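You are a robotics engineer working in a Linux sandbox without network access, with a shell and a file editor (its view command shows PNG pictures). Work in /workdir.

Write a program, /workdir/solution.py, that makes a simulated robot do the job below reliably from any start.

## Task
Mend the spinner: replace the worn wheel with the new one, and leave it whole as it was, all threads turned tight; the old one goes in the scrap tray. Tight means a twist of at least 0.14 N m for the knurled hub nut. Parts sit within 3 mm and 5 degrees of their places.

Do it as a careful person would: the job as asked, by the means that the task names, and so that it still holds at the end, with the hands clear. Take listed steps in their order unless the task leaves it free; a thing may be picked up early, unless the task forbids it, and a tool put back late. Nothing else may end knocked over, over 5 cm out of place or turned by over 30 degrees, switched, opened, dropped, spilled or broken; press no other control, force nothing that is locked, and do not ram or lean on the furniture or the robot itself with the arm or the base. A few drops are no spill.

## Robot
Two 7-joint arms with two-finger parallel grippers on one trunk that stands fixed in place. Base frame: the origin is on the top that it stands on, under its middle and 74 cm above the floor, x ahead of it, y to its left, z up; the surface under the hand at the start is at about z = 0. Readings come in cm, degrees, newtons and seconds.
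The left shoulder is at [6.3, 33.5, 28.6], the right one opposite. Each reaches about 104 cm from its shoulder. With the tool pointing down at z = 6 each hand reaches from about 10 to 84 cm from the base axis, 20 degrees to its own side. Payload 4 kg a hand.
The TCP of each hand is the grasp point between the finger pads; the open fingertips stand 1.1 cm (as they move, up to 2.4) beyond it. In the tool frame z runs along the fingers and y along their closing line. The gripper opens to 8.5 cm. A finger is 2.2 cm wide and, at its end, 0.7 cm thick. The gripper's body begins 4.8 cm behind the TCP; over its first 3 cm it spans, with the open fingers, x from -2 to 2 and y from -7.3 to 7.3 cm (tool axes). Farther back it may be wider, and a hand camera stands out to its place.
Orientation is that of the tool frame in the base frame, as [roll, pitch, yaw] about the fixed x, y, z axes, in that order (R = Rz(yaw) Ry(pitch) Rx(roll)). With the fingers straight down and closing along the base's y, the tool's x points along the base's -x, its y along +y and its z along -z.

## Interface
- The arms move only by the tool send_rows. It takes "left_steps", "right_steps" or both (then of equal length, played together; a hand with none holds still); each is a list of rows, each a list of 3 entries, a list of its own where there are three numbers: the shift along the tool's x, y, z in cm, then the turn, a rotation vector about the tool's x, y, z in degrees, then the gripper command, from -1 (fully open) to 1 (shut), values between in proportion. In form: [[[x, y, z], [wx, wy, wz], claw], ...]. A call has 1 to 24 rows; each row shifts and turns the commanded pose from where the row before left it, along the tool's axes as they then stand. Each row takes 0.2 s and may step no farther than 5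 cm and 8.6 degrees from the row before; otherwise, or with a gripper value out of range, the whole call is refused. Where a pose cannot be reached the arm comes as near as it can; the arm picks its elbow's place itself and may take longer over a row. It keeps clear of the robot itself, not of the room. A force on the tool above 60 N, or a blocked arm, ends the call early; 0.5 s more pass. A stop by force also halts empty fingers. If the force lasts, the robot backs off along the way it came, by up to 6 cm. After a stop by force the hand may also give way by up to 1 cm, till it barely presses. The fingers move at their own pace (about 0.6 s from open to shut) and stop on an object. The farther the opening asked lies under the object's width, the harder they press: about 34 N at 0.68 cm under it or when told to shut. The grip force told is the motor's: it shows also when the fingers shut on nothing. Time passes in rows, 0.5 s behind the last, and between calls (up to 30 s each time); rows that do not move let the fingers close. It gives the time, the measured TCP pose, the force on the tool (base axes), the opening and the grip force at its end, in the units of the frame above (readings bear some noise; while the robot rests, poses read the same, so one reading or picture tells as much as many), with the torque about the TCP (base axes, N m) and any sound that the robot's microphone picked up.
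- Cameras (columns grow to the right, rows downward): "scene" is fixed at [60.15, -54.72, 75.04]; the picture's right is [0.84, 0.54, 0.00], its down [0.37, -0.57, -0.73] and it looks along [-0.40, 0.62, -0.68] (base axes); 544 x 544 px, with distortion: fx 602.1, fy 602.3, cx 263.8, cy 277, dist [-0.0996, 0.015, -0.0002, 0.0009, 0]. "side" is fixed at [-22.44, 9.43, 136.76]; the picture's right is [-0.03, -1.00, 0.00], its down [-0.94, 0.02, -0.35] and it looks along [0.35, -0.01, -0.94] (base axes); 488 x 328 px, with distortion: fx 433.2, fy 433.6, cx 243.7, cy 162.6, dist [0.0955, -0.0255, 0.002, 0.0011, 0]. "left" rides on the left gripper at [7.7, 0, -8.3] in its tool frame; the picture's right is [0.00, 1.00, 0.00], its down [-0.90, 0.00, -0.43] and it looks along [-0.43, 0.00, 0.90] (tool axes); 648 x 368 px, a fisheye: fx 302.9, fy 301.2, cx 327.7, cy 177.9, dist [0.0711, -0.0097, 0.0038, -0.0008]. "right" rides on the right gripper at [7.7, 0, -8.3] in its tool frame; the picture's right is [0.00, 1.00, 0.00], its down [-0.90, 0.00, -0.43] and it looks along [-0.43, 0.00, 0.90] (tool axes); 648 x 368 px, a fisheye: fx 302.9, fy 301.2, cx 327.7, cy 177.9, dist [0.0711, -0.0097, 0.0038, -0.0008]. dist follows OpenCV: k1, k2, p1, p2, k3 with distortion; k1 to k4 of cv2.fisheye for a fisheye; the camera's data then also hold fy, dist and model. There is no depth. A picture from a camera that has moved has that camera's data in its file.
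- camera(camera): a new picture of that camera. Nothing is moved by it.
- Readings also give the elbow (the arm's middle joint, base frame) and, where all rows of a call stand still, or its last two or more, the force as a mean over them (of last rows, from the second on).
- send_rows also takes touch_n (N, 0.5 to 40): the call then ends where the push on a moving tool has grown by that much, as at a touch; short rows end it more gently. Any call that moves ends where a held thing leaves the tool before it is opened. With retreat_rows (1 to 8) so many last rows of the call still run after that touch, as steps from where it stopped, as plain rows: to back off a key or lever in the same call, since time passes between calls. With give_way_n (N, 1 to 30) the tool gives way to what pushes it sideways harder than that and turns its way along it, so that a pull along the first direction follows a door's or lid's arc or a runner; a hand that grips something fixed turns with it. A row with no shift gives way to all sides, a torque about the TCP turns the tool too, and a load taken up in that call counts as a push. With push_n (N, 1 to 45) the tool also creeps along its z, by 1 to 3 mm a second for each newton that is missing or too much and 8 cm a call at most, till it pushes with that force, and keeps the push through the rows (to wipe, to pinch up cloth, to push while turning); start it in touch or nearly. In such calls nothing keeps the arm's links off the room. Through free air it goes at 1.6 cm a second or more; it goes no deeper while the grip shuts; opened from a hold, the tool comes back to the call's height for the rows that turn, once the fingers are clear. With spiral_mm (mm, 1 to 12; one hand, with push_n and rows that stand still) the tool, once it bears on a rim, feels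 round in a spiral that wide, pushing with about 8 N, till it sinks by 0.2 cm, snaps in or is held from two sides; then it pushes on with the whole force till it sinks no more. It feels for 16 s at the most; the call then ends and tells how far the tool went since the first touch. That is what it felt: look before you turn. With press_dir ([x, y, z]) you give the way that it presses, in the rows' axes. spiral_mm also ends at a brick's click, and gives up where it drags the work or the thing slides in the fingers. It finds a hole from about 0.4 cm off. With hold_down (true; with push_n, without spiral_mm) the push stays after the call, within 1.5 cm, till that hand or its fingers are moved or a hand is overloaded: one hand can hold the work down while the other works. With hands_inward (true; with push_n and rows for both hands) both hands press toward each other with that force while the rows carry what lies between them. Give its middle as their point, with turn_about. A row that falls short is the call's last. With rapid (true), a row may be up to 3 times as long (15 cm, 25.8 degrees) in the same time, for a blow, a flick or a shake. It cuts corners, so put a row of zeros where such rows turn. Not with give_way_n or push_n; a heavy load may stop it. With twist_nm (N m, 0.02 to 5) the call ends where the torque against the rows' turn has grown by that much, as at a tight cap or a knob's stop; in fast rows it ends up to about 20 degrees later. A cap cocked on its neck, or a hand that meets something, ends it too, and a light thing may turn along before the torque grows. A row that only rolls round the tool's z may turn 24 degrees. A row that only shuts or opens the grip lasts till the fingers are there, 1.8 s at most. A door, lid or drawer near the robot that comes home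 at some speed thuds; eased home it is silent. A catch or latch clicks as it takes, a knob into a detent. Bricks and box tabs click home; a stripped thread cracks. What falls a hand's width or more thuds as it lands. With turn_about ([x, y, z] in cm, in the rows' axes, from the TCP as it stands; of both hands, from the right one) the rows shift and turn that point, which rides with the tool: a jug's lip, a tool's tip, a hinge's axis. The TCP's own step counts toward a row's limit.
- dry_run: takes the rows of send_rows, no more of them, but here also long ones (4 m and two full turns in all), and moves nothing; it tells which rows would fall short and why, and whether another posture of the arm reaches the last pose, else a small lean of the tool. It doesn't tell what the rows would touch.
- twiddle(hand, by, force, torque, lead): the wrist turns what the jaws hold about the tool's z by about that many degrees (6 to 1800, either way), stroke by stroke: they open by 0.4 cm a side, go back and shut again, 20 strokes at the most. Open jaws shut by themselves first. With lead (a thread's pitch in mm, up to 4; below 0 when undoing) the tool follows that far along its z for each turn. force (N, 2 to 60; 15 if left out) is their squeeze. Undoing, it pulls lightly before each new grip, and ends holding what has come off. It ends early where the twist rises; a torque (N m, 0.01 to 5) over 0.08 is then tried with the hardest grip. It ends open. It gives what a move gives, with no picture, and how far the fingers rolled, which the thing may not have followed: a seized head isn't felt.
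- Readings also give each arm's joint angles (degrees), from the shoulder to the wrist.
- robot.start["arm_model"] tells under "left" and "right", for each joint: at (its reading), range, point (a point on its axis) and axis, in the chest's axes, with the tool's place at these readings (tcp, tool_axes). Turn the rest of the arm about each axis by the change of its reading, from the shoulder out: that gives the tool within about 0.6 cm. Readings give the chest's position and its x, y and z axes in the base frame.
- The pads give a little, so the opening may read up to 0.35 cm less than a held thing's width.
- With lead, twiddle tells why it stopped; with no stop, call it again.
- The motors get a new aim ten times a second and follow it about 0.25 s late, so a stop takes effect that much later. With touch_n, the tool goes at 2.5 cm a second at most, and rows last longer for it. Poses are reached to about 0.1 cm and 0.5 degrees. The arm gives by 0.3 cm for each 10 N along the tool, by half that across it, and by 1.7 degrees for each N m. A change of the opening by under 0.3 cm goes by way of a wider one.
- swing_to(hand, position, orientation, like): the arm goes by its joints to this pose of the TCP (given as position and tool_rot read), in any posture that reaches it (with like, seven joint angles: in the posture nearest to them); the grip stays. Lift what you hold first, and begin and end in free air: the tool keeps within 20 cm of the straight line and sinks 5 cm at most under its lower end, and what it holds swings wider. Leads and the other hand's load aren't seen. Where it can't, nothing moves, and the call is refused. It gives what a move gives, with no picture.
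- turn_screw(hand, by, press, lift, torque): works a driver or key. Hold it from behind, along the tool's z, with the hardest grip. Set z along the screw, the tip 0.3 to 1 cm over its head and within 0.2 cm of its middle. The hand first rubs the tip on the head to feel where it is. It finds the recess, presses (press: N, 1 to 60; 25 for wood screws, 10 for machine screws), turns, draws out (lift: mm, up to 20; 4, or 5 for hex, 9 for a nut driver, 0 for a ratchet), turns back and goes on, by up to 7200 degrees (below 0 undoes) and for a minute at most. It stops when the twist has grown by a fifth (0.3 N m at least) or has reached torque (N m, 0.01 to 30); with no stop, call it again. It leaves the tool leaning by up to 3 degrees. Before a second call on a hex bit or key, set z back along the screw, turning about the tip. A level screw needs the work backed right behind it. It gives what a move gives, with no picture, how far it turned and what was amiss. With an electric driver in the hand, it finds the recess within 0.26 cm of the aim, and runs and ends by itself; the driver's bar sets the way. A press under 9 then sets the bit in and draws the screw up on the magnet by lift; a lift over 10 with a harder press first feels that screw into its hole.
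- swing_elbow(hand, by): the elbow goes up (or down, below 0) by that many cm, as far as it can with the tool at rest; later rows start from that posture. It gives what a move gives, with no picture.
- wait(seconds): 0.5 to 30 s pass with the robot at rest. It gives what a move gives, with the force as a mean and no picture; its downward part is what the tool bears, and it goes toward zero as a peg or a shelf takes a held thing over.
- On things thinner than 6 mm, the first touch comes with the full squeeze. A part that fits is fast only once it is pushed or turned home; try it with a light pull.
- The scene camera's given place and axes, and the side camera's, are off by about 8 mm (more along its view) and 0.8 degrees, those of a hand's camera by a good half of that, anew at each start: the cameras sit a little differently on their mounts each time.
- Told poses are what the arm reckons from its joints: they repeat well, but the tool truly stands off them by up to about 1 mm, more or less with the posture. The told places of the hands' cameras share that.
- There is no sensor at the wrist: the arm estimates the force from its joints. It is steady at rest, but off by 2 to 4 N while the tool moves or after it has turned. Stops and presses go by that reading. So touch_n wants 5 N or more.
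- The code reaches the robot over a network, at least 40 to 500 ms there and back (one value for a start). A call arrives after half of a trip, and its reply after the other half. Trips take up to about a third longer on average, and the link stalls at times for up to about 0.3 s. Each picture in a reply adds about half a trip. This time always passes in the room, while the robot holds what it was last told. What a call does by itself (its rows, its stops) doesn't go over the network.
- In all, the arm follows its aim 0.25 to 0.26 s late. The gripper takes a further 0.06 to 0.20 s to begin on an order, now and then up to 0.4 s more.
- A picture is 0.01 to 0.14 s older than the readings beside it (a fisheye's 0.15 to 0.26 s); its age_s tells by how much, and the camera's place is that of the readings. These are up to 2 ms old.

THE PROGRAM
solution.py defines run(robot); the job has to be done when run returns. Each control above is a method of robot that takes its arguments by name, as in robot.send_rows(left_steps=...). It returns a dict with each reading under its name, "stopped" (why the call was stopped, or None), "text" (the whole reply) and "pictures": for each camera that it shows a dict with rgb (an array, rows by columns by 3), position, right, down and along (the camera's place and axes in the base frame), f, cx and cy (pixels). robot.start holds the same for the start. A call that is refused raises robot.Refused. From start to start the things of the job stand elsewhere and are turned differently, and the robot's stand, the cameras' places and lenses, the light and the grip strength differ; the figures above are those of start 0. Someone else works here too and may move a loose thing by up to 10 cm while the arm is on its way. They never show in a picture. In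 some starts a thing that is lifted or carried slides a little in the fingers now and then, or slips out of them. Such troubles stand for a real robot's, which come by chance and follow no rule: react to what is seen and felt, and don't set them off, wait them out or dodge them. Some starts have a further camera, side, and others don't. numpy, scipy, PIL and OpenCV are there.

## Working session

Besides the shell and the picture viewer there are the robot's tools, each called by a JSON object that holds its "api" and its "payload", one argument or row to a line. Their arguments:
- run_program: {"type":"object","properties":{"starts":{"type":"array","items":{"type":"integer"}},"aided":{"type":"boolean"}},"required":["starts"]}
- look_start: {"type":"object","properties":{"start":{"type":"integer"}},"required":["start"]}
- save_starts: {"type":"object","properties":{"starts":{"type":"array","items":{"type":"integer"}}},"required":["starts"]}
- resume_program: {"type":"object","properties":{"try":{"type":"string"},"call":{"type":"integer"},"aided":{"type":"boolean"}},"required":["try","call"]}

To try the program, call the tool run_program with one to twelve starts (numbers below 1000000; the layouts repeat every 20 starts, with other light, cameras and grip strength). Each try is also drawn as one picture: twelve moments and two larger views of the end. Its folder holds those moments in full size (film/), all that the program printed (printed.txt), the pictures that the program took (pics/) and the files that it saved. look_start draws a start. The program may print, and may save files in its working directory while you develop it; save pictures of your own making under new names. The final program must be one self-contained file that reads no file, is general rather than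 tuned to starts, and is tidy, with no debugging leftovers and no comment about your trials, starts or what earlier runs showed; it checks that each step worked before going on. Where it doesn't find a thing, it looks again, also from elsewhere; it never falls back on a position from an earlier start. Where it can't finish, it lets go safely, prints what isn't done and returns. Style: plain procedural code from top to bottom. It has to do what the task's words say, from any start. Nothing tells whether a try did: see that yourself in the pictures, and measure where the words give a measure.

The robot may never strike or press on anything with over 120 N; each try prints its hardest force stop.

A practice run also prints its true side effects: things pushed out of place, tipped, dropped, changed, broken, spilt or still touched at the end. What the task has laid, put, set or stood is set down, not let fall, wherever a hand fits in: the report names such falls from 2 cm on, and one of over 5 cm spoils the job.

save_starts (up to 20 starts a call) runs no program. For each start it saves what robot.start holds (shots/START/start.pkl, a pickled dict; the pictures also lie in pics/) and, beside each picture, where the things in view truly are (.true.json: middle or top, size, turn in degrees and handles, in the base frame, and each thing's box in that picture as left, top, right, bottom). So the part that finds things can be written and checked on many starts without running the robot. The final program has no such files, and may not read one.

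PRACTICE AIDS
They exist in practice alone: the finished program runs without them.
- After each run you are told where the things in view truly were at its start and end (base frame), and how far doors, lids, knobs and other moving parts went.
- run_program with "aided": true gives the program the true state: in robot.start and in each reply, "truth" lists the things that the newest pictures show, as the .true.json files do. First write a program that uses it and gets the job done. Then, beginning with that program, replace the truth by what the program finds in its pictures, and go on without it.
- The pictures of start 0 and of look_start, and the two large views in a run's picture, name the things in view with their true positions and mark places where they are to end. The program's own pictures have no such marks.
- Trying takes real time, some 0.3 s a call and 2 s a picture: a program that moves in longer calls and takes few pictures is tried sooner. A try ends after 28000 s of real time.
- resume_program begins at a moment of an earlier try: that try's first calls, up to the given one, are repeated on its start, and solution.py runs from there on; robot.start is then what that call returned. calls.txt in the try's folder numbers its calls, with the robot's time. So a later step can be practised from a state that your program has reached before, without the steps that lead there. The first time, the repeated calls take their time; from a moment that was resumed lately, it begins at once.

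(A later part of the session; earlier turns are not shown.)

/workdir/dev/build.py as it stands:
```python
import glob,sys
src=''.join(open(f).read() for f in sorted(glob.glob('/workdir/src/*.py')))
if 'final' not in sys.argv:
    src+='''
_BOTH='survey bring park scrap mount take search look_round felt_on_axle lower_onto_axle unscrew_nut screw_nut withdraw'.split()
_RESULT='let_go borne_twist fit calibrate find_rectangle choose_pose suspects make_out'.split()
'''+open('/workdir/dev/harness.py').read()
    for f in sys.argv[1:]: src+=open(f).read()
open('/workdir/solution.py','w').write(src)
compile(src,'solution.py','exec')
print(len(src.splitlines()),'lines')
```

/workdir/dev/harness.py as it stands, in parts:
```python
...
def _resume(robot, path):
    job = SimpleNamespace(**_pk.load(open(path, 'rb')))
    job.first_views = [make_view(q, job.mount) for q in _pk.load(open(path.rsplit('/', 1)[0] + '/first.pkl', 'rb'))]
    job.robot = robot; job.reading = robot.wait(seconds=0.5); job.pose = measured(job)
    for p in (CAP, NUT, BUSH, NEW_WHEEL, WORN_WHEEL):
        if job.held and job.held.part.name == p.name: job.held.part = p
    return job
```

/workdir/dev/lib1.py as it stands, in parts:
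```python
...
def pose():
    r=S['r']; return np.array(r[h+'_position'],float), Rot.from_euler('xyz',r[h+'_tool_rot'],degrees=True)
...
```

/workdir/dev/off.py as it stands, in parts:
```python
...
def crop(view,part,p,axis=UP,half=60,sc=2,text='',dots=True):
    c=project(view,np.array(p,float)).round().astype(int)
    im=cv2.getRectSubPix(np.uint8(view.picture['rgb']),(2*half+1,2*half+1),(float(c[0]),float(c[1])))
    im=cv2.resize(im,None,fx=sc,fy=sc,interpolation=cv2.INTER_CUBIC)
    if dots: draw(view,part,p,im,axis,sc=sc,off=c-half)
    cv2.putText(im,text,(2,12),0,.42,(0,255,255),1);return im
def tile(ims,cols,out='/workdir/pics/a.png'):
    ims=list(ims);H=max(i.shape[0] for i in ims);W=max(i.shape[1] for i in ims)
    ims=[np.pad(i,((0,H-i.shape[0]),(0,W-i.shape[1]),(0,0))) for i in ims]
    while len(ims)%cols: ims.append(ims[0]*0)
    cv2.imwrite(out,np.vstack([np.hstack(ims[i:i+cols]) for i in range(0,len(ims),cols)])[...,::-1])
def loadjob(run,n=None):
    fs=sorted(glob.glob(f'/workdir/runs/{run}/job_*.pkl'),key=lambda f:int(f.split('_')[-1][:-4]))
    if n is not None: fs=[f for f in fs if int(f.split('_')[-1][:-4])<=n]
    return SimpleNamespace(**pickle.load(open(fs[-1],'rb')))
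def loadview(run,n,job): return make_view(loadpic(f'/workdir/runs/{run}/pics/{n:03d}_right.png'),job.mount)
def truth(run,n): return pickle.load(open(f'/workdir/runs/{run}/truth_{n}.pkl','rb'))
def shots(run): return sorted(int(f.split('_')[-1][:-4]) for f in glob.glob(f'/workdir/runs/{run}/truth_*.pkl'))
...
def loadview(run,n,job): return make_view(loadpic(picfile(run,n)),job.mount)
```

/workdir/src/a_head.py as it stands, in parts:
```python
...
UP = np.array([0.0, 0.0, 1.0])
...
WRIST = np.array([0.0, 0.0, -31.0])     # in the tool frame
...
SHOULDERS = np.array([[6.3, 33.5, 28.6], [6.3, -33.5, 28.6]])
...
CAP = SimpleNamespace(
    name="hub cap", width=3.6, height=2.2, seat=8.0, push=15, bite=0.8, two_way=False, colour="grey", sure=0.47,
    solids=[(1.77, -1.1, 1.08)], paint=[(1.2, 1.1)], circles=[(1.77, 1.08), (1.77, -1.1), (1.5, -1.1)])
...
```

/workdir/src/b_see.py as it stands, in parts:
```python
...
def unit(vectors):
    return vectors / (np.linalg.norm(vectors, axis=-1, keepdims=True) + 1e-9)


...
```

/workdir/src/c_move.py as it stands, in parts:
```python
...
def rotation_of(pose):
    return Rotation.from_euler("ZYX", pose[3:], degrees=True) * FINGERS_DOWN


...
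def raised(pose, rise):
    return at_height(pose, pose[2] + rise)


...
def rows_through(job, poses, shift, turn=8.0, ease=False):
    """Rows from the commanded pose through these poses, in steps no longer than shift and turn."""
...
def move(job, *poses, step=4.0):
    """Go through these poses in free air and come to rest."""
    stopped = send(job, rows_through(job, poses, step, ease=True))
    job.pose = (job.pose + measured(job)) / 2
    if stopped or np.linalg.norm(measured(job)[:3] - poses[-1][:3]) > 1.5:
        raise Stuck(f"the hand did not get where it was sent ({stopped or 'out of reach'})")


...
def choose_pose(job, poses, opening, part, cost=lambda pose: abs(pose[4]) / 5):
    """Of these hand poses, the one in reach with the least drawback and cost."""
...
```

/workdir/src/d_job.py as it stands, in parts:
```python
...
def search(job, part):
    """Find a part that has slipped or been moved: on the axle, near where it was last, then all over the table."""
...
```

```bash
cd /workdir && cat > dev/lg <<'E'
#!/usr/bin/env python3
# lg RUN FROM TO [thing]: compact log between call numbers
import sys,re
run,a,b=sys.argv[1],int(sys.argv[2]),int(sys.argv[3]);thing=sys.argv[4] if len(sys.argv)>4 else None
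n=0;short=0
for l in open(f'/workdir/runs/{run}/log.txt'):
    l=re.sub(r'\s+',' ',l.strip());m=re.match(r'#(\d+)',l)
    if m: n=int(m.group(1))
    if not a<=n<=b or re.match(r'#\d+ dry_run\d* ok|<(take|park|mount|lower|scrap|suspects|make_out)|SLIPPED',l): continue
    if 'SHORT' in l:
        short+=1
        if short>1: continue
    else:
        if short>1: print(f'  ({short} short)')
        short=0
    if ' camera ' in l:
        parts=l.split('} ',1)[-1].split(' | ');l=f'#{n} cam '+' | '.join(p for p in parts if (p.startswith(thing) if thing else not p.startswith('tray')))
    l=re.sub(r' F \[[^]]*, ([^],]*)\] Tz \S+',r' Fz\1',l);l=re.sub(r' g \d+ j7 \S+ ez \d+','',l);l=re.sub(r"\{'touch_n': [\d.]+\}",'T',l);l=re.sub(r"\{'head pan[^}]*\}",'',l)
    l=re.sub(r' t\d+ \[',' [',l);l=re.sub(r'<choose_pose.*= ','choose ',l);l=re.sub(r'<fit .*axis=','fit ',l);l=re.sub(r'\[call \d+\]','',l)
    l=l.replace(', ',',').replace('[ ','[').replace(' ]',']').replace('; the commanded pose is now the measured one','').replace('. ',' ').replace('.]',']')
    print(l[:190])
E
dev/ev 019 | cut -c1-700; dev/lg 019_start10 105 145 bush
```

```text
== 019_start10 
   [bush park] INJECT@94 thud@95 sear@97 look@99  (0.797 [20.2 -0.79 0.92] [-0. -0. -1.]) take@108 sear@119 look@119  (0.823 [22.72 -3.14 0.92] [-0. -0. -1.]) take@128 DROP@138 sear@139 look@139  (0.528 [23.33 -0.35 1.1 ] [1. 0.03 0.07]) take@148 take@154 take@160 take@166 take@172 take@178 take@184 take@190 take@196
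== 019_start12 
   [hub cap park] INJECT@22 sear@25 look@27  (0.423 [3.2 0.1 1.36] [0.09 1. 0. ]) REFUSED@41 look@50  (0.387 [ 8.75 27.99 2. ] [-1. -0.09 -0. ]) look@68  (0 [19.53 7.04 1.66] [0. 0. 1.]) look@78  (0.486 [28.68 1.99 3.95] [ 0.04 -1. 0.05]) take@88 take@94 take@100 take@106 take@112 take@118 take@124 take@130 take@136 take@142 take@148
== 019_start13 
   [hub cap park] INJECT@22 thud@24 sear@25 look@27  (0.410 [30.64 5.46 2.22] [-0.08 0.09 0.99]) REFUSED@41 look@50  (0.426 [33.29 8.56 1.54] [-0.01 0.98 -0.19]) look@59  (0 [31.34 5.62 1.64] [0. 0. 1.]) look@69  (0 [45.24 5.62 2.97] [0. 0. 1.]) look@79  (0 [42.53 13.84 0.63] [0. 0. 1.]) look@89  (0.368 [25.2 4.47 3.25] [ 0.08 -0.09 0.99]) look@98  (0 [ 32. -19.8] [0. 0. 1.]) take@108 sear@112 look@114  (0.294 [ 34.92 -13.12 2.25] [ 0.94 0.35 -0.03]) REFUSED@128 look@137  (0.295 [24.48 3.89 1.65] [-0.95 -0.29 -0.06]) look@146  (0 [31.31 5.53 2.06] [0. 0. 1.]) look@156  (0 [46.58 13.28 2.62] [0. 0. 1.]) look@169  (0 [42.72 13.23 1.45] [0. 0. 1.]) look@179  (0.387 [29.97 5.3 2.85] [-0.04 -0.11
== 019_start14 
   [bush park] INJECT@98 thud@99 sear@101 look@103  (0.737 [10.43 9.9 1.04] [-0. -0. -1.]) look@112  (0.797 [10.41 9.96 0.94] [-0. -0. -1.]) take@122 let[-0.3,0.0,0.3]t90@134 take@137 let[-0.0,-0.0,0.0]t90@148 take@151
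== 019_start15 
   [hub cap park] INJECT@22 sear@25 look@27  (0.500 [25.9 -9.34 1.67] [ 0.89 -0.46 -0. ]) look@36  (0.528 [25.56 -9.67 1.97] [-0.81 0.58 0.03]) take@46 let[-0.1,-0.0,0.2]t89@60 take@63 let[0.3,0.1,0.2]t180@77
== 019_start17 
   [hub nut park] let[0.1,0.1,0.3]t0@85 
   [bush park] DROP@93 sear@94 take@96 
   [worn wheel scrap] INJECT@117 thud@118 sear@120 look@120  (0.919 [32.3 -9.57 1.2 ] [0. 0. 1.]) take@130 park@136 INJECT@144 thud@145 sear@147 look@147  (0.991 [27.04 28.99 1.18] [0. 0. 1.]) take@157 INJECT@165 sear@168 look@170  (0.903 [21.49 19.78 1.13] [-0.04 0.04 1. ]) look@179  (0.956 [21.51 19.89 1.16] [0. 0. 1.]) take@190 
   [bush mount] DROP@231 sear@232 look@232  (0.765 [30.86 21.56 1.03] [-0. -0. -1.]) take@241 sear@255 look@255  (0.763 [33.37 22.3 1.04] [-0. -0. -1.]) take@264 take@275 park@286 take@295 park@304 take@316 park@323 let[0.1,0.1,-0.0]t90@328 take@331 park@338 let[-0.0,-0.0,-0.0]t90@343 take@346 park@353 let[-0.0,0.0,-0.0]t90@358 take@361 park@368 let[0.1,0.1,-0.0]t90@373 take@376 park@383 let[-0.0,-0.0,-0.0]t90@388 take@391 park@398 let[-0.1,0.1,-0.0]t90@403 take@406 park@413 let[-0.0,0.1,-0.1]t90@418
== 019_start23 
   [hub cap park] INJECT@22 thud@23 sear@25 look@27  (0.623 [ 33.8 -10.75 1.26] [-0.04 0.05 -1. ]) look@36  (0.604 [ 33.51 -10.75 1.3 ] [-0.1 0.04 -0.99]) take@46 take@62 take@77 take@91 take@106 take@121 take@136
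== 019_start25 
#105 cam bush [20.2,-0.8,0.9] y-101 t180
choose [26.07 -1.27 14 -210 0 0]
#107 rows17 [26.02 -1.29 14.02 -209.9 -0 -0.3] Fz-1.0 w 8.5
#108 cam bush [20.2,-0.8,0.9] y-101 t180
<look_round = (0.797 [20.2 -0.79 0.92] [-0 -0 -1])
>take bush 0 
#109 dry_run10 SHORT right hand would fall short: row 7 (row 7: joint 4 at its end (1 is at the shoulder); short by 0.9 cm and 22.0 degrees; another posture of the arm rea
choose [19.11 0.3 2.86 -45 -45 0]
#111 rows24 [19.11 0.32 11.19 -45 -45.1 -0.3] Fz3.5 w 3.31
#112 rows5 [19.17 0.28 5.68 -45.1 -45 -0.3] Fz2.3 w 3.31
#113 cam bush [20.2,-0.8,0.9] y-101 t180
fit [-0 -0 -1] = ([20.27 -0.87 0.92] 0.724) err [0.07 -0.07 0.02]
#114 rows4 [19.15 0.26 5.6 -44.6 -44.9 -0.2] Fz1.0 w 3.31
#115 rows7 T [19.19 0.27 2.83 -44.6 -45 -0.2] Fz3.1 w 3.31
#116 rows1 [19.18 0.26 2.82 -44.6 -45 -0.3] Fz1.2 w 0.0
#117 rows1 [19.18 0.26 2.82 -44.6 -45 -0.3] Fz0.8 w 3.38
#118 rows5 [19.18 0.21 5.65 -44.6 -45 -0.2] Fz0.1 w 3.38
#119 rows6 [19.14 0.21 14.01 -44.6 -44.9 -0.2] Fz-0.9 w 3.38
>search bush 
>look_round bush [20.27 -0.87 0.92] 22 
choose [18.54 0.13 14 -30 0 0]
#121 rows11 [18.52 0.18 14.04 -30.1 -0.1 -0] Fz0.2 w 8.53
#122 cam bush [22.7,-3.1,0.9] y170 t180
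choose [21.27 0.87 14 -120 0 0]
#124 rows17 [21.28 0.87 14.04 -120 -0 0.1] Fz-2.5 w 8.53
#125 cam bush [22.7,-3.1,0.9] y170 t180
choose [22 -1.87 14 -210 0 0]
#127 rows17 [22.08 -1.87 14.05 -210.1 -0.1 0] Fz-0.9 w 8.53
#128 cam bush [22.7,-3.1,0.9] y170 t180
<look_round = (0.823 [22.72 -3.14 0.92] [-0 -0 -1])
>take bush 0 
#129 dry_run10 SHORT right hand would fall short: row 6,7,8 (row 6: joint 4 at its end (1 is at the shoulder); short by 0.4 cm and 19.0 degrees; another posture of the a
choose [23.81 -4.23 2.86 -45 45 0]
#131 rows24 [23.83 -4.21 11.31 -45 45.1 0.2] Fz-1.5 w 3.35
#132 rows5 [23.78 -4.27 5.7 -45.1 45 0.1] Fz-0.8 w 3.35
#133 cam bush [22.7,-3.1,0.9] y170 t180
fit [-0 -0 -1] = ([22.76 -3.24 0.92] 0.780) err [0.06 -0.14 0.02]
#134 rows4 [23.85 -4.34 5.59 -45.1 45 0.1] Fz-1.2 w 3.35
#135 rows7 T [23.89 -4.29 2.88 -45.1 45 0.1] Fz0.6 w 3.35
#136 rows1 [23.88 -4.29 2.93 -45.1 45.1 0] Fz2.0 w 1.33
>park bush 
choose [21.58 -2.58 2.61 -45 -45 0]
#138 rows21 [23.9 -4.45 11.47 -45.1 44.5 0.4] Fz-1.0 w 0.0 stopped in row 4 (right hand): the held thing left the tool
#139 rows4 [23.87 -4.42 14 -45.1 44.5 0.4] Fz-1.3 w 0.0
>search bush 
>look_round bush [22.82 -3.28 5.18] 22 
choose [21.09 -2.28 14 -30 0 0]
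#141 rows11 [21.07 -2.24 13.96 -30 0.2 -0.1] Fz0.0 w 8.53
#142 cam bush [23.3,-0.4,1.0] y-85 t90
choose [23.82 -1.55 14 -120 0 0]
#144 rows17 [23.86 -1.57 14.03 -120 0 -0.1] Fz-0.4 w 8.53
#145 cam bush [23.3,-0.4,1.0] y-85 t90
```

```bash
cd /workdir && dev/lg 019_start10 148 154 bush; echo; dev/lg 019_start14 122 180 bush; echo; dev/lg 019_start15 46 85 cap
```

```text
#148 cam bush [23.3,-0.4,1.0] y-85 t90
<look_round = (0.528 [23.33 -0.35 1.1] [1 0.03 0.07])
>take bush 0 
choose [23.83 -0.33 3.26 -178.31 0 0]
#150 rows10 [23.82 -0.34 6.4 -178.3 -0.1 0] Fz0.3 w 3.35
#151 cam bush [23.3,-0.4,1.0] y-85 t90
fit [1 0.03 0] = ([23.28 -0.33 1.1] 0.607) err [-0.02 0.07 0.1]
#152 rows4 [23.79 -0.25 6.44 -178.3 -0 0] Fz0.7 w 3.35
#153 rows8 T [23.76 -0.34 3.73 -178.3 -0.1 -0.1] Fz0.9 w 3.35 TOUCH
#154 rows2 T [23.77 -0.25 3.74 -178.3 -0 -0.3] Fz0.5 w 3.35 TOUCH
>take bush 0 

#122 cam bush [10.4,10.0,0.9] y-73 t180
<look_round = (0.797 [10.41 9.96 0.94] [-0 -0 -1])
>take bush 0 
choose [11.5 11.05 2.88 -135 -45 0]
#124 rows18 [11.48 11.01 5.65 -134.9 -45.1 -0.1] Fz1.3 w 3.33
#125 cam bush [10.4,10.0,0.9] y-73 t180
fit [-0 -0 -1] = ([10.39 9.98 0.94] 0.764) err [-0.01 -0.02 0.04]
#126 rows4 [11.48 11.03 5.67 -134.9 -45.1 -0.1] Fz0.5 w 3.33
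#127 rows7 T [11.46 11.03 2.9 -134.9 -45.1 -0.2] Fz2.0 w 3.33
#128 rows1 [11.49 11.06 3.01 -134.9 -45.1 -0.3] Fz3.2 w 1.33
>park bush 
choose [15 13.54 2.62 -195 44.95 0]
#130 rows23 [15.01 13.53 5.63 -195 45.1 -0.2] Fz0.4 w 1.33
#131 rows5 T [15.03 13.52 3.37 -195 45.1 -0.2] Fz-1.9 w 1.33
#132 rows12 T [15 13.58 3.09 -195 45.1 -0.2] Fz0.9 w 1.33 TOUCH
#133 rows9 T [14.99 13.58 3.09 -195 45.1 -0.2] Fz0.6 w 1.33 TOUCH
#134 cam bush [17.0,13.0,1.1] y-106 t90
INHAND let_go brass axle bush [-0.31 0.05 0.33] tilt 90
#135 rows1 [14.99 13.58 3.08 -195 45.1 -0.2] Fz0.1 w 3.4
#136 rows6 [15.02 13.55 6.18 -195 45.1 -0.2] Fz0.3 w 3.4
#137 cam bush [17.1,13.3,1.0] y-106 t90
fit [0.97 -0.26 0] = ([17.09 13.26 1.07] 0.606) err [-0.01 -0.04 0.07]
>take bush 0 
choose [17.57 13.13 3.24 -195.07 0 0]
#139 rows13 [17.55 13.07 6.4 -195.4 0.1 0] Fz0.6 w 3.4
#140 cam bush [17.1,13.3,1.0] y-106 t90
fit [0.97 -0.26 0] = ([17.1 13.22 1.07] 0.727) err [0 -0.08 0.07]
#141 rows4 [17.56 13.07 6.41 -194.9 0.1 0] Fz-0.2 w 3.4
#142 rows8 T [17.62 13.03 3.24 -194.8 0.1 0.1] Fz1.2 w 3.4
#143 rows1 [17.63 13.06 3.35 -194.9 0.1 0] Fz3.1 w 2.15
>park bush 
choose [17.28 13.48 3.35 -120 0.05 0]
#145 rows18 [17.29 13.52 6.36 -119.9 -0.1 0] Fz-0.4 w 2.11
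#146 rows5 T [17.25 13.48 4.13 -119.8 -0.2 0] Fz0.0 w 2.11
#147 rows12 T [17.31 13.52 3.38 -119.9 -0.2 0] Fz0.1 w 2.11 TOUCH
#148 cam bush [17.0,13.0,1.1] y-30 t90
INHAND let_go brass axle bush [-0.04 -0.01 0.01] tilt 90
#149 rows1 [17.31 13.52 3.37 -119.9 -0.2 0] Fz-0.6 w 3.4
#150 rows6 [17.34 13.47 6.46 -119.9 -0.1 0] Fz0.1 w 3.4
#151 cam bush [17.7,12.6,1.0] y-30 t90
fit [0.5 0.87 -0] = ([17.71 12.53 1.07] 0.709) err [0.01 -0.07 0.07]
>take bush 0 
choose [18.73 14.29 2.61 -120.07 -45 0]
#153 rows14 [18.81 14.48 5.79 -120.6 -42.5 0.3] Fz1.0 w 3.4
#154 cam bush [17.7,12.6,1.0] y-30 t90
fit [0.5 0.87 -0] = ([17.67 12.46 1.07] 0.666) err [-0.03 -0.14 0.07]
#155 rows4 [18.81 14.4 5.81 -119.9 -43.7 -0.3] Fz0.0 w 3.4
#156 rows8 T [18.77 14.43 2.59 -119.9 -43.7 -0.3] Fz1.2 w 3.4
#157 rows1 [18.78 14.44 2.62 -119.9 -43.7 -0.3] Fz0.4 w 2.18
>park bush 
#158 dry_run9 SHORT right hand would fall short: row 2,7 (row 2: joint 6 at its end (1 is at the shoulder); short by 1.1 cm and 1.0 degrees; another posture of the arm r
  (18 short)
>withdraw 
#176 rows3 T [18.78 14.44 2.62 -119.9 -43.7 -0.4] Fz0.8 w 2.18 TOUCH
#177 rows1 [18.78 14.44 2.61 -119.9 -43.7 -0.4] Fz-0.3 w 3.37
#178 rows12 [18.73 14.42 12.43 -119.9 -43.5 -0.4] Fz-0.8 w 3.37 {'right hand out of reach,approached as far as the arm can': 'row 6 (row 6: joint 6 at its end (1 is at the shoulder); short b
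#179 cam bush [17.7,12.6,1.0] y-30 t90

#46 cam cap [25.6,-9.8,1.8] y54 t90
<look_round = (0.528 [25.56 -9.67 1.97] [-0.81 0.58 0.03])
>take hub cap 0 
choose [25.56 -9.68 3.48 -35.42 0 0]
#48 rows24 [25.61 -9.71 11.1 -35.6 -0.1 -0.1] Fz-0.8 w 4.85
#49 rows4 [25.57 -9.72 8.09 -35.7 -0.1 0] Fz0.0 w 4.85
#50 cam cap [25.6,-9.8,1.8] y54 t90
fit [-0.81 0.58 0] = ([25.55 -9.69 1.97] 0.578) err [-0.05 0.11 0.17]
#51 rows4 [25.58 -9.71 8.1 -35.7 -0.1 0] Fz-0.2 w 4.85
#52 rows12 T [25.57 -9.73 3.49 -35.7 -0.1 0] Fz0.0 w 4.85
#53 rows1 [25.57 -9.72 3.51 -35.3 -0.1 0] Fz0.2 w 3.6
>park hub cap 
choose [23.97 -3.97 3.34 -225 -0.05 0]
#55 rows24 [24.21 -4.6 14.04 -201.1 -0.2 0.1] Fz1.1 w 3.6
#56 rows8 [23.99 -3.85 6.34 -224.5 -0.1 0.1] Fz1.2 w 3.6
#57 rows5 T [23.99 -3.92 4.14 -224.6 -0.1 0.1] Fz-0.9 w 3.6
#58 rows12 T [23.94 -3.9 3.49 -224.5 -0.1 0.1] Fz0.8 w 3.6 TOUCH
#59 rows7 T [23.93 -3.9 3.49 -224.5 -0.1 0.1] Fz0.2 w 3.56 TOUCH
#60 cam cap [23.9,-3.8,1.8] y-135 t89
INHAND let_go hub cap [-0.13 -0.05 0.15] tilt 89
#61 rows1 [23.94 -3.9 3.48 -224.5 -0.1 0.1] Fz-0.3 w 4.85
#62 rows7 [23.95 -3.91 8.08 -224.5 -0.2 0.1] Fz-0.7 w 4.85
#63 cam cap [24.0,-3.8,1.8] y-135 t90
fit [0.71 -0.7 0] = ([24.05 -3.9 1.8] 0.465) err [0.05 -0.1 0]
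>take hub cap 0 
choose [24.81 -4.65 2.87 -44.62 45 0]
#65 rows24 [24.81 -4.58 14.01 -60 41.4 0.1] Fz-1.5 w 4.85
#66 rows7 [24.83 -4.62 7.43 -45 45 -0.2] Fz-1.7 w 4.85
#67 cam cap [24.0,-3.8,1.8] y-135 t90
fit [0.71 -0.7 0] = ([23.97 -4.04 1.8] 0.368) err [-0.03 -0.24 0]
#68 rows4 [24.74 -4.76 7.42 -45 44.9 -0.2] Fz-1.1 w 4.85
#69 rows12 T [24.73 -4.75 2.83 -45 45 -0.2] Fz-0.4 w 4.85
#70 rows1 [24.73 -4.75 2.83 -45 44.9 -0.2] Fz-0.1 w 3.6
>park hub cap 
#71 dry_run13 SHORT right hand would fall short: row 11 (row 11: joint 6,7 at its end (1 is at the shoulder); short by 0.2 cm and 16.0 degrees; another posture of the ar
  (2 short)
choose [23.73 -3.01 2.51 -75 -45.05 0]
#74 rows21 [23.81 -3.05 5.54 -75.3 -44.9 0.5] Fz0.5 w 3.6
#75 rows5 T [23.78 -3.06 3.26 -75.3 -44.9 0.5] Fz-0.2 w 3.6
#76 rows12 T [23.79 -3 2.46 -75.3 -44.9 0.4] Fz2.0 w 3.6 TOUCH
#77 cam cap [24.1,-3.9,1.1] y168 t180
INHAND let_go hub cap [0.28 0.06 0.17] tilt 180
#78 rows1 [23.79 -3 2.46 -75.3 -44.9 0.4] Fz1.4 w 4.88
#79 rows6 [23.83 -3.03 5.67 -75.3 -44.9 0.4] Fz0.6 w 4.88
#80 cam cap [24.1,-3.9,1.1] y168 t180
fit [0 0 1] = ([24.02 -4.24 1.1] 0.504) err [-0.08 -0.34 0]
>bring hub nut park 
>take hub nut 0 
>unscrew_nut 
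#81 rows24 [26.27 4.62 14 -183.5 -10.2 0.2] Fz0.2 w 3.76 {'right hand out of reach,approached as far as the arm can': 'row 18 (row 18: joint 6,7 at its end (1 is at the shoulder); short by 0
#82 rows2 [26.25 4.64 13.82 -183.5 -10.4 0.2] Fz1.4 w 3.76
>withdraw 
#83 rows1 [26.25 4.64 13.82 -183.5 -10.4 0.2] Fz1.4 w 4.95
#84 rows6 [26.3 4.29 16.59 -182.9 -10.1 -0.3] Fz-0.6 w 4.95 {'right hand out of reach,approached as far as the arm can': 'row 2 (row 2: joint 6,7 at its end (1 is at the shoulder); short by 
#85 cam cap [24.1,-3.9,1.1] y168 t180
```

```bash
cd /workdir && dev/lg 019_start17 241 255 bush;  dev/lg 019_start17 264 346 bush | grep -v -E "rows(4|1|5) "; echo; dev/lg 019_start23 46 62 cap; dev/lg 019_start23 136 163 cap| grep -v -E "rows(4|1|5) "; echo; dev/lg 019_start25 98 111 worn
```

```text
#241 cam bush [30.9,21.5,0.9] y134 t180
<look_round = (0.765 [30.86 21.56 1.03] [-0 -0 -1])
>take bush 0 
#242 dry_run10 SHORT right hand would fall short: row 6,7,8,9,10 (row 6: joint 6 at its end (1 is at the shoulder); short by 0.8 cm and 20.0 degrees; no clear posture
  (5 short)
choose [29.37 21.16 2.97 -165 45 0]
#248 rows15 [29.4 21.18 5.8 -165.3 45 -0.3] Fz-3.2 w 3.35
#249 cam bush [30.9,21.5,0.9] y134 t180
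fit [-0 -0 -1] = ([30.72 21.5 1.03] 0.774) err [-0.18 -0 0.13]
#250 rows4 [29.28 21.15 5.85 -165.3 45 -0.4] Fz-2.8 w 3.35
#251 rows8 T [29.26 21.16 3 -165.3 45 -0.3] Fz0.3 w 3.35
#252 rows1 [29.2 21.13 2.96 -164.8 45 0.4] Fz-0.1 w 0.0
#253 rows1 [29.2 21.13 2.96 -164.8 45 0.4] Fz-0.1 w 3.4
#254 rows5 [29.2 21.13 5.79 -164.9 45 0.4] Fz0.0 w 3.4
#255 rows6 [29.24 21.16 14.03 -164.8 45 0.1] Fz2.1 w 3.4
>search bush 
>look_round bush [30.72 21.5 1.03] 22 
#264 cam bush [33.4,22.2,0.9] y110 t180
<look_round = (0.763 [33.37 22.3 1.04] [-0 -0 -1])
>take bush 0 
#265 dry_run8 SHORT right hand would fall short: row 4,5,6,7,8 (row 4: joint 6 at its end (1 is at the shoulder); short by 0.3 cm and 7.0 degrees; no clear posture re
  (5 short)
choose [32.28 21.21 2.99 -135 45 0]
#271 rows18 [32.27 21.16 5.7 -135.1 45.2 0.1] Fz0.9 w 3.35
#272 cam bush [33.4,22.2,0.9] y110 t180
fit [-0 -0 -1] = ([33.3 22.17 1.04] 0.831) err [-0.1 -0.03 0.14]
#274 rows7 T [32.24 21.09 3.39 -135 45.2 0.2] Fz2.9 w 3.35 TOUCH
#275 rows2 T [32.27 21.15 3.31 -135 45.5 0.2] Fz4.5 w 3.35
>take bush 0 
#276 dry_run9 SHORT right hand would fall short: row 6,7,8,9 (row 6: joint 6 at its end (1 is at the shoulder); short by 0.3 cm and 9.0 degrees; no clear posture reach
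  (5 short)
choose [33.3 22.17 3.62 -120 0 0]
#282 rows14 [33.29 22.1 6.39 -120 -0.4 -0.3] Fz2.0 w 3.35
#283 cam bush [33.4,22.2,0.9] y110 t180
fit [-0 -0 -1] = ([33.41 22.28 1.04] 0.746) err [0.01 0.08 0.14]
#285 rows8 T [33.42 22.3 3.59 -120 -0 0] Fz-2.4 w 3.35
>park bush 
choose [24.01 15.02 3.55 -120 -0 0]
#288 rows11 [24.03 14.98 6.6 -120 -0 0] Fz-0.4 w 1.4
#290 rows12 T [24.05 14.99 3.69 -120 -0 0] Fz0.3 w 1.4 TOUCH
#291 rows7 T [24.05 14.99 3.69 -120 -0 0] Fz0.8 w 1.4 TOUCH
#292 cam bush [24.0,14.9,0.9] y110 t180
INHAND let_go brass axle bush [-0.08 0 0.14] tilt 180
#295 cam 
fit [-0 -0 -1] = ([24 14.92 0.9] 0.767)
>take bush 0 
#296 dry_run5 SHORT right hand would fall short: row 3,4,5 (row 3: joint 6 at its end (1 is at the shoulder); short by 0.3 cm and 10.0 degrees; no clear posture reaches
  (3 short)
choose [22.46 14.92 2.84 -180 45 0]
#300 rows18 [22.4 14.93 5.59 -179.7 44.9 0.1] Fz-2.5 w 3.35
#301 cam 
fit [-0 -0 -1] = ([23.87 14.9 0.9] 0.813)
#303 rows7 T [22.37 14.88 2.93 -179.7 44.9 0.1] Fz1.3 w 3.35
>park bush 
#305 dry_run9 SHORT right hand would fall short: row 7,8,9 (row 7: joint 6 at its end (1 is at the shoulder); short by 0.4 cm and 11.0 degrees; no clear posture reaches
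  (3 short)
choose [21.92 15 2.6 0 -45.05 0]
#309 rows24 [21.99 14.98 14.04 -34.7 -27.9 -0] Fz5.4 w 1.32
#310 rows11 [21.97 15.02 5.63 -0.1 -45 0] Fz8.7 w 1.32
#312 rows12 T [22.01 14.98 3.08 -0.1 -45.1 -0] Fz0.5 w 1.32 TOUCH
#313 rows10 T [21.98 14.98 3.07 -0.2 -45.4 0] Fz0.8 w 1.32 TOUCH
#315 rows6 [21.98 14.97 6.23 -0.3 -45.4 0.1] Fz-1.9 w 3.32
#316 cam bush [24.1,14.7,1.0] y-90 t90
fit [1 -0 0] = ([24.12 14.76 1.07] 0.717) err [0.02 0.06 0.07]
>take bush 0 
choose [24.62 14.76 3.24 -180.2 0 0]
#318 rows24 [24.45 14.79 14.01 -165 -3.9 -0.1] Fz-7.3 w 3.32
#319 rows7 [24.6 14.81 6.36 -180.1 -0.1 0] Fz-7.5 w 3.32
#320 cam bush [24.1,14.7,1.0] y-90 t90
fit [1 -0 0] = ([23.98 14.8 1.07] 0.716) err [-0.12 0.1 0.07]
#322 rows8 T [24.47 14.82 3.25 -180.1 -0.1 -0.1] Fz0.5 w 3.32
>park bush 
choose [24.13 15.47 3.3 -105 -0.05 0]
#325 rows18 [24.08 15.5 6.27 -105.3 -0.1 -0.1] Fz0.9 w 2.16
#327 rows12 T [24.11 15.52 3.29 -104.8 -0.1 -0.1] Fz0.6 w 2.12 TOUCH
#328 cam bush [24.1,15.1,1.1] y-15 t90
INHAND let_go brass axle bush [0.08 0.1 -0.04] tilt 90
#330 rows6 [24.12 15.57 6.45 -104.8 -0.1 -0.1] Fz1.5 w 3.32
#331 cam bush [23.9,15.2,1.0] y-15 t90
fit [0.26 0.97 -0] = ([23.91 15.22 1.07] 0.721) err [0.01 0.02 0.07]
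>take bush 0 
#332 dry_run5 SHORT right hand would fall short: row 3,4,5 (row 3: joint 6 at its end (1 is at the shoulder); short by 0.4 cm and 10.0 degrees; no clear posture reaches
choose [24.04 15.7 3.24 -104.9 0 0]
#335 cam bush [23.9,15.2,1.0] y-15 t90
fit [0.26 0.97 -0] = ([23.88 15.22 1.07] 0.699) err [-0.02 0.02 0.07]
#337 rows8 T [23.94 15.67 3.2 -105.3 -0.1 -0.1] Fz0.8 w 3.32
>park bush 
choose [24.12 15.45 3.29 -105 -0.05 0]
#342 rows12 T [24.14 15.46 3.31 -105.3 0 -0.1] Fz-0.7 w 2.16 TOUCH
#343 cam bush [24.0,15.0,1.1] y-15 t90
INHAND let_go brass axle bush [-0.02 -0.01 -0] tilt 90
#345 rows6 [24.11 15.41 6.41 -105.3 0 -0.1] Fz-1.5 w 3.4
#346 cam bush [23.9,15.0,1.0] y-15 t90
fit [0.26 0.97 0] = ([23.83 15.07 1.07] 0.715) err [-0.07 0.07 0.07]
>take bush 0 

#46 cam cap [33.8,-10.8,1.1] y-123 t180
<look_round = (0.604 [33.51 -10.75 1.3] [-0.1 0.04 -0.99])
>take hub cap 0 
choose [33.23 -10.47 2.82 -45 -15 0]
#48 rows24 [33.18 -10.53 7.58 -45 -14.9 -0.2] Fz-1.4 w 4.8
#49 rows3 [33.27 -10.46 6 -45.1 -14.9 -0.1] Fz0.1 w 4.8
#50 cam cap [33.8,-10.8,1.1] y-123 t180
fit [-0 -0 -1] = ([33.7 -10.78 1.3] 0.526) err [-0.1 0.02 0.2]
#51 rows4 [33.45 -10.49 6.03 -45.1 -14.9 -0.1] Fz-0.1 w 4.8
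#52 rows9 T [33.43 -10.52 2.83 -45.1 -14.9 -0.1] Fz-0.3 w 4.8
#53 rows1 [33.42 -10.53 2.83 -45.1 -14.9 -0.1] Fz0.2 w 3.52
>park hub cap 
choose [19.32 -8.81 2.63 -150 -14.95 0]
#55 rows23 [19.33 -8.86 5.63 -149.6 -14.7 -0.2] Fz-0.9 w 3.52
#56 rows5 T [19.32 -8.85 3.45 -149.6 -14.8 -0.2] Fz0.9 w 3.52
#57 rows12 T [19.37 -8.84 2.85 -149.6 -14.7 -0.2] Fz0.1 w 3.52 TOUCH
#58 rows7 T [19.38 -8.84 2.85 -149.6 -14.7 -0.2] Fz0.5 w 3.52 TOUCH
#59 cam cap [19.0,-9.0,1.1] y133 t179
INHAND let_go hub cap [0.01 -0.05 0.22] tilt 179
#60 rows1 [19.37 -8.84 2.84 -149.6 -14.7 -0.2] Fz0.3 w 4.8
#61 rows6 [19.4 -8.82 6.03 -149.6 -14.7 -0.2] Fz-1.9 w 4.8
#62 cam cap [19.0,-9.0,1.1] y133 t180
fit [-0 -0 -1] = ([18.87 -9.15 1.1] 0.566) err [-0.13 -0.15 0]
>take hub cap 0 
#136 cam cap [19.2,-8.8,1.1] y135 t180
fit [-0 -0 -1] = ([19.12 -8.96 1.1] 0.569) err [-0.08 -0.16 0]
>take hub cap 0 
#137 dry_run7 SHORT right hand would fall short: row 3,4,5,6,7 (row 3: joint 4 at its end (1 is at the shoulder); short by 0.1 cm and 6.0 degrees; another posture of
choose [19.12 -8.96 2.62 -120 0 0]
#140 cam cap [19.2,-8.8,1.1] y135 t180
fit [-0 -0 -1] = ([19.13 -8.99 1.1] 0.577) err [-0.07 -0.19 0]
#142 rows9 T [19.1 -8.97 2.59 -119.6 0.1 -0.2] Fz0.1 w 4.8
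>park hub cap 
choose [18.98 -9.04 2.6 -120 0.05 0]
choose [19.98 13.96 2.6 -120 0.05 0]
#149 rows15 [20.01 14.02 5.62 -120.1 0.2 0.4] Fz2.9 w 3.48
choose [26.98 13.96 2.6 -120 0.05 0]
#153 rows11 [26.99 13.94 5.59 -119.6 0 -0.1] Fz1.3 w 3.48
choose [12.98 13.96 2.6 -120 0.05 0]
#157 rows13 [12.95 13.98 5.61 -120.2 -0 0] Fz0.9 w 3.48
>withdraw 
#160 rows8 T [12.93 13.96 3.75 -120.2 -0 0] Fz0.8 w 3.48 TOUCH
#162 rows11 [13.01 13.92 25.03 -120.2 0.1 -0.1] Fz-1.1 w 4.68
#163 cam cap [13.0,14.2,1.1] y135 t180

#98 rows1 [22.96 22.93 3.51 -120 -0 0] Fz0.2 w 3.31
#99 rows5 [23 22.97 6.37 -120 -0 0] Fz-0.4 w 3.31
#100 cam worn [27.0,12.0,5.8] y-90 t0
fit [0 0 1] = ([23 22.93 0.9] 0.846) err [0 -0.07 0]
>bring worn wheel scrap 
choose [31.8 -14.9 2.71 -150 0 0]
>take worn wheel 0.000 
choose [27.06 12.01 7.11 -120 0 0]
#103 rows9 [26.97 11.94 10.08 -120 -0.1 0] Fz-1.6 w 6.84
#104 rows8 T [27.03 11.99 7.14 -120 -0.1 0] Fz2.3 w 6.84
#105 rows1 [27.03 12 7.15 -120 -0.1 0] Fz2.7 w 5.56
#106 rows15 [27 11.96 9.76 -120.1 -0.1 0] Fz-34.2 w 0.79
>withdraw 
#107 rows24 T [27 11.95 9.76 -120.1 -0 0] Fz-0.2 w 0.79 TOUCH
#108 rows24 T [27 11.95 9.76 -120.1 -0 0] Fz0.5 w 0.79 TOUCH
#109 rows1 [27 11.95 9.75 -120.1 -0 0] Fz-0.1 w 1.96
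#110 rows8 [27.06 11.94 25.06 -120.1 0.1 0] Fz1.4 w 1.96
#111 cam worn [27.0,12.0,5.8] y-88 t0
```

```bash
cd /workdir && cat > dev/exp11.py <<'E'

def _run(robot):
    job=_resume(robot,'/workdir/runs/018_start6/job_15.pkl')
    print([(j['at'],j['range']) for j in robot.start['arm_model']['right']['joints']] if 'arm_model' in robot.start and 'joints' in robot.start['arm_model']['right'] else robot.start.get('arm_model'))
    move(job,np.array([22,2,16,-120,0,0.]))
    r=np.random.default_rng(0);out=[]
    for k in range(700):
        g=np.array([r.uniform(5,42),r.uniform(-35,32),2.7,r.uniform(-260,30),r.choice([-45,45,-45,45,30,-30,0]),0])
        top=np.array([*g[:2],14,g[3],0,0])
        t=robot.r.dry_run(right_steps=rows_through(job,[top,raised(g,3),g],10.,25.))['text']
        out.append((g,t))
    _pk.dump(out,open('dry.pkl','wb'))
E
python dev/build.py dev/exp11.py; cat > dev/t28.py <<'E'
exec(open('/workdir/dev/off.py').read())
ims=[]
for run,ns in (('019_start15',(40,43,46,50,63,67,77,80)),('019_start23',(40,43,46,50,62,140)),('019_start12',None)):
    for n in ns or shots(run):
        T=truth(run,n).get('hub cap')
        if not T or (not ns and not 50<n<70): continue
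        job=loadjob(run,n);v=loadview(run,n,job)
        ims.append(crop(v,CAP,np.array(T['centre'],float),half=60,sc=2,text=f'{run[9:]}:{n} t{T["tilt"]}',dots=False))
tile(ims,5)
E
python dev/t28.py; dev/lg 019_start23 142 149 cap
```

```text
1065 lines
#142 rows9 T [19.1 -8.97 2.59 -119.6 0.1 -0.2] Fz0.1 w 4.8
#143 rows1 [19.08 -9.01 2.6 -119.6 0 -0.2] Fz-0.2 w 3.48
>park hub cap 
choose [18.98 -9.04 2.6 -120 0.05 0]
#145 rows5 [18.94 -9.03 5.56 -120.1 -0 -0.2] Fz-0.4 w 3.48
#146 rows5 T [18.91 -9.08 3.78 -120.1 0.1 -0.2] Fz1.1 w 3.48 TOUCH
#147 rows1 T [18.91 -9.09 3.78 -120.1 -0 -0.2] Fz1.0 w 3.48 TOUCH
choose [19.98 13.96 2.6 -120 0.05 0]
#149 rows15 [20.01 14.02 5.62 -120.1 0.2 0.4] Fz2.9 w 3.48
```

{"api": "resume_program", "payload": {
  "try": "018_start6",
  "call": 15,
  "aided": true
}}

```text
start 6: the program ran to its end; ended at 84 s after 703 calls; force stops 0; side effects: none; picture: runs/020_start6/film.png
truly, at the start (base frame, cm): new wheel middle [24.0, 22.1, 1.0], turned -63.0 degrees; hub cap middle [22.0, 2.0, 8.0], turned -90.0 degrees; worn wheel middle [22.0, 2.0, 5.8], turned -90.0 degrees; scrap tray top [27.0, -25.0, 0.4], turned -90.0 degrees; leaflet middle [55.6, -9.6, 13.3], turned -88.0 degrees; scrap tray middle [27.0, -25.0, 1.3], turned -90.0 degrees
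truly, at the end (base frame, cm): new wheel middle [24.0, 22.1, 1.0], turned -63.0 degrees; hub cap middle [22.0, 2.0, 8.0], turned -90.0 degrees; worn wheel middle [22.0, 2.0, 5.8], turned -90.0 degrees; scrap tray top [27.0, -25.0, 0.4], turned -90.0 degrees; scrap tray middle [27.0, -25.0, 1.3], turned -90.0 degrees; leaflet middle [55.6, -9.6, 13.3], turned -88.0 degrees
{'left': {'at': [19.39, 1.24, -11.02, 92.68, 0.3, 86.09, 149.57], 'range': [[-175.0, 175.0], [-126.0, 126.0], [-175.0, 175.0], [2.0, 145.0], [-175.0, 175.0], [-117.0, 117.0], [-175.0, 175.0]], 'point': [[6.0, 33.0, -12.83], [6.18, 33.51, 0.0], [6.82, 33.96, 21.04], [6.93, 33.26, 42.07], [24.54, 22.18, 40.66], [33.64, 16.81, 39.94], [33.64, 16.81, 23.19]], 'axis': [[0.0, 0.0, -1.0], [0.332, 0.9433, 0.0], [0.0204, -0.0072, 0.9998], [0.5061, 0.8624, -0.0041], [0.8603, -0.5052, -0.068], [0.5064, 0.8623, 0.001], [0.0007, 0.0008, -1.0]], 'slides': [False, False, False, False, False, False, False], 'tcp': [33.65, 16.82, 8.99], 'tool_axes': [[-1.0, 0.0, -0.0007], [0.0, 1.0, 0.0008], [0.0007, 0.0008, -1.0]]}, 'right': {'at': [-30.96, 21.26, -72.38, 86.3, 20.26, 87.13, 138.75], 'range': [[-175.0, 175.0], [-126.0, 126.0], [-175.0, 175.0], [2.0, 145.0], [-175.0, 175.0], [-117.0, 117.0], [-175.0, 175.0]], 'point': [[6.0, -33.0, -12.83], [5.72, -33.46, 0.0], [11.94, -37.93, 19.61], [18.09, -41.4, 39.44], [33.35, -27.21, 38.63], [41.29, -20.22, 38.11], [41.29, -20.2, 21.36]], 'axis': [[0.0, 0.0, 1.0], [0.5145, 0.8575, 0.0], [-0.3109, 0.1865, -0.932], [-0.606, 0.7165, 0.3455], [-0.7508, -0.6587, 0.0493], [-0.6595, 0.7517, -0.0003], [-0.0008, -0.0003, 1.0]], 'slides': [False, False, False, False, False, False, False], 'tcp': [41.31, -20.2, 7.16], 'tool_axes': [[-1.0, -0.0003, -0.0008], [-0.0003, 1.0, 0.0003], [0.0008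, 0.0003, -1.0]]}}
sim 33.1 real 151 calls 3
```

View /workdir/pics/a.png

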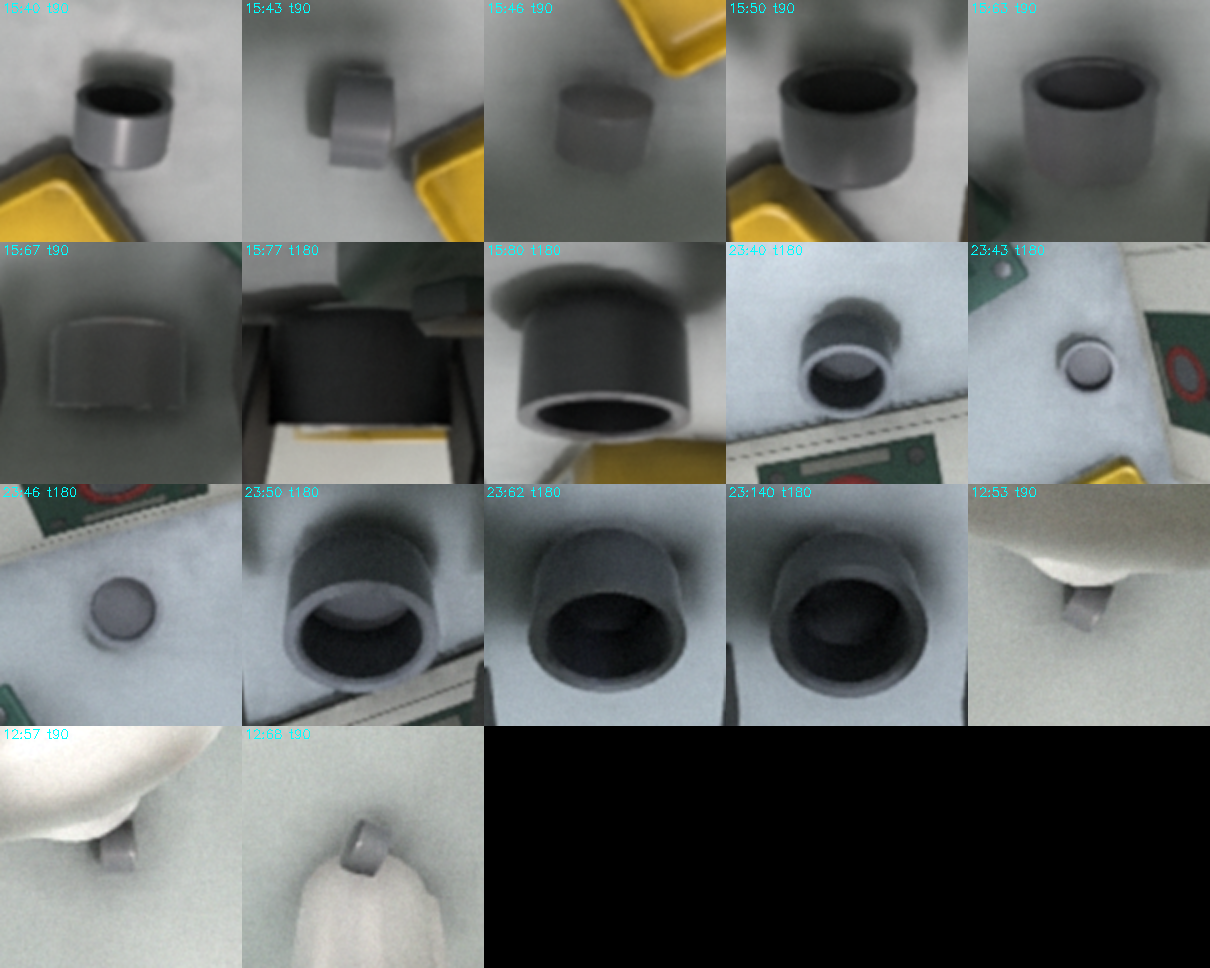

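```bash
cd /workdir && cat > dev/t29.py <<'E'
exec(open('/workdir/dev/off.py').read())
import re
D=pickle.load(open('runs/020_start6/dry.pkl','rb'))
def model(pose):
    R=rotation_of(pose);x,y,z=R.as_matrix().T
    arm=pose[:3]+R.apply(WRIST)-SHOULDERS[1];L=np.linalg.norm(arm)
    c=np.clip((L*L+31.4**2-42.1**2)/(2*L*31.4),-1,1)
    fore=c*unit(arm)-np.sqrt(1-c*c)*unit(UP-unit(arm)*unit(arm)[2])
    return L,np.degrees(np.arccos(fore@z)),np.degrees(np.arctan2(fore@y,fore@x))
rows=[]
for g,t in D:
    bad='fall short' in t;j=re.search(r'joint ([\d,]+) at its end',t)
    rows.append((*model(g),model(np.array([*g[:2],14,g[3],0,0]))[2],bad,j.group(1) if j else ('other' if bad else ''),g,t))
print(model(np.array([22,2,16,-120,0,0.])),model(np.array([25,13,14,-30,0,0.])))
from collections import Counter
print(Counter(r[5] for r in rows))
im=np.full((620,1300,3),255,'u1')
col={'':(0,170,0),'6':(255,0,0),'4':(0,0,255),'7':(255,150,0),'other':(0,0,0)}
for L,j6,j7,j7t,bad,why,g,t in rows:
    c=col.get(why,(255,0,255))
    cv2.circle(im,(int(L*8),int(610-j6*4)),3,c,-1)
    if L>26: cv2.circle(im,(int(970+((j7)%360-180)*1.7),int(610-j6*4)),3,c,-1)
for v in range(0,150,20): cv2.putText(im,str(v),(0,610-v*4),0,.4,(0,0,0))
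for v in range(10,80,10): cv2.putText(im,str(v),(v*8-8,612),0,.4,(0,0,0))
for v in range(-180,181,60): cv2.putText(im,str(v),(int(960+v*1.7),612),0,.4,(0,0,0))
tile([im],1)
for r in [r for r in rows if r[5]=='other'][:5]: print(r[6],r[7][:200])
E
python dev/t29.py
```

```text
(np.float64(42.95695519936207), np.float64(48.472228599768506), np.float64(-6.14242078434854)) (np.float64(52.73423935167739), np.float64(55.14972404855126), np.float64(81.9075519724))
Counter({'': 421, '4': 159, 'other': 116, '6': 4})
[   5.1    22.45    2.7  -250.26  -30.      0.  ] right hand would fall short: row 6 (row 6: the arm would meet the robot's body; short by 2.1 cm and 10.0 degrees; another posture of the arm reaches the last pose)
[19.2  31.81  2.7  24.44 30.    0.  ] right hand would fall short: row 6, 8, 9 (row 6: the arm would meet the other arm; short by 3.3 cm and 16.0 degrees; no clear posture reaches the last pose from here; it does with the tool turned by [
[  10.     13.34    2.7  -107.65  -45.      0.  ] right hand would fall short: row 4, 5 (row 4: the arm would meet the other arm; short by 2.8 cm and 15.0 degrees; another posture of the arm reaches the last pose)
[ 16.48  -2.45   2.7   -2.05 -45.     0.  ] right hand would fall short: row 7, 8 (row 7: the arm would meet the robot's body; short by 2.4 cm and 14.0 degrees; no clear posture reaches the last pose from here; it does with the tool turned by [
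[   7.17  -12.48    2.7  -216.42    0.      0.  ] right hand would fall short: row 5, 6 (row 5: joint 4, 7 at its end (1 is at the shoulder); short by 2.9 cm and 0.0 degrees; no clear posture reaches the last pose from here; it does with the tool tur
```

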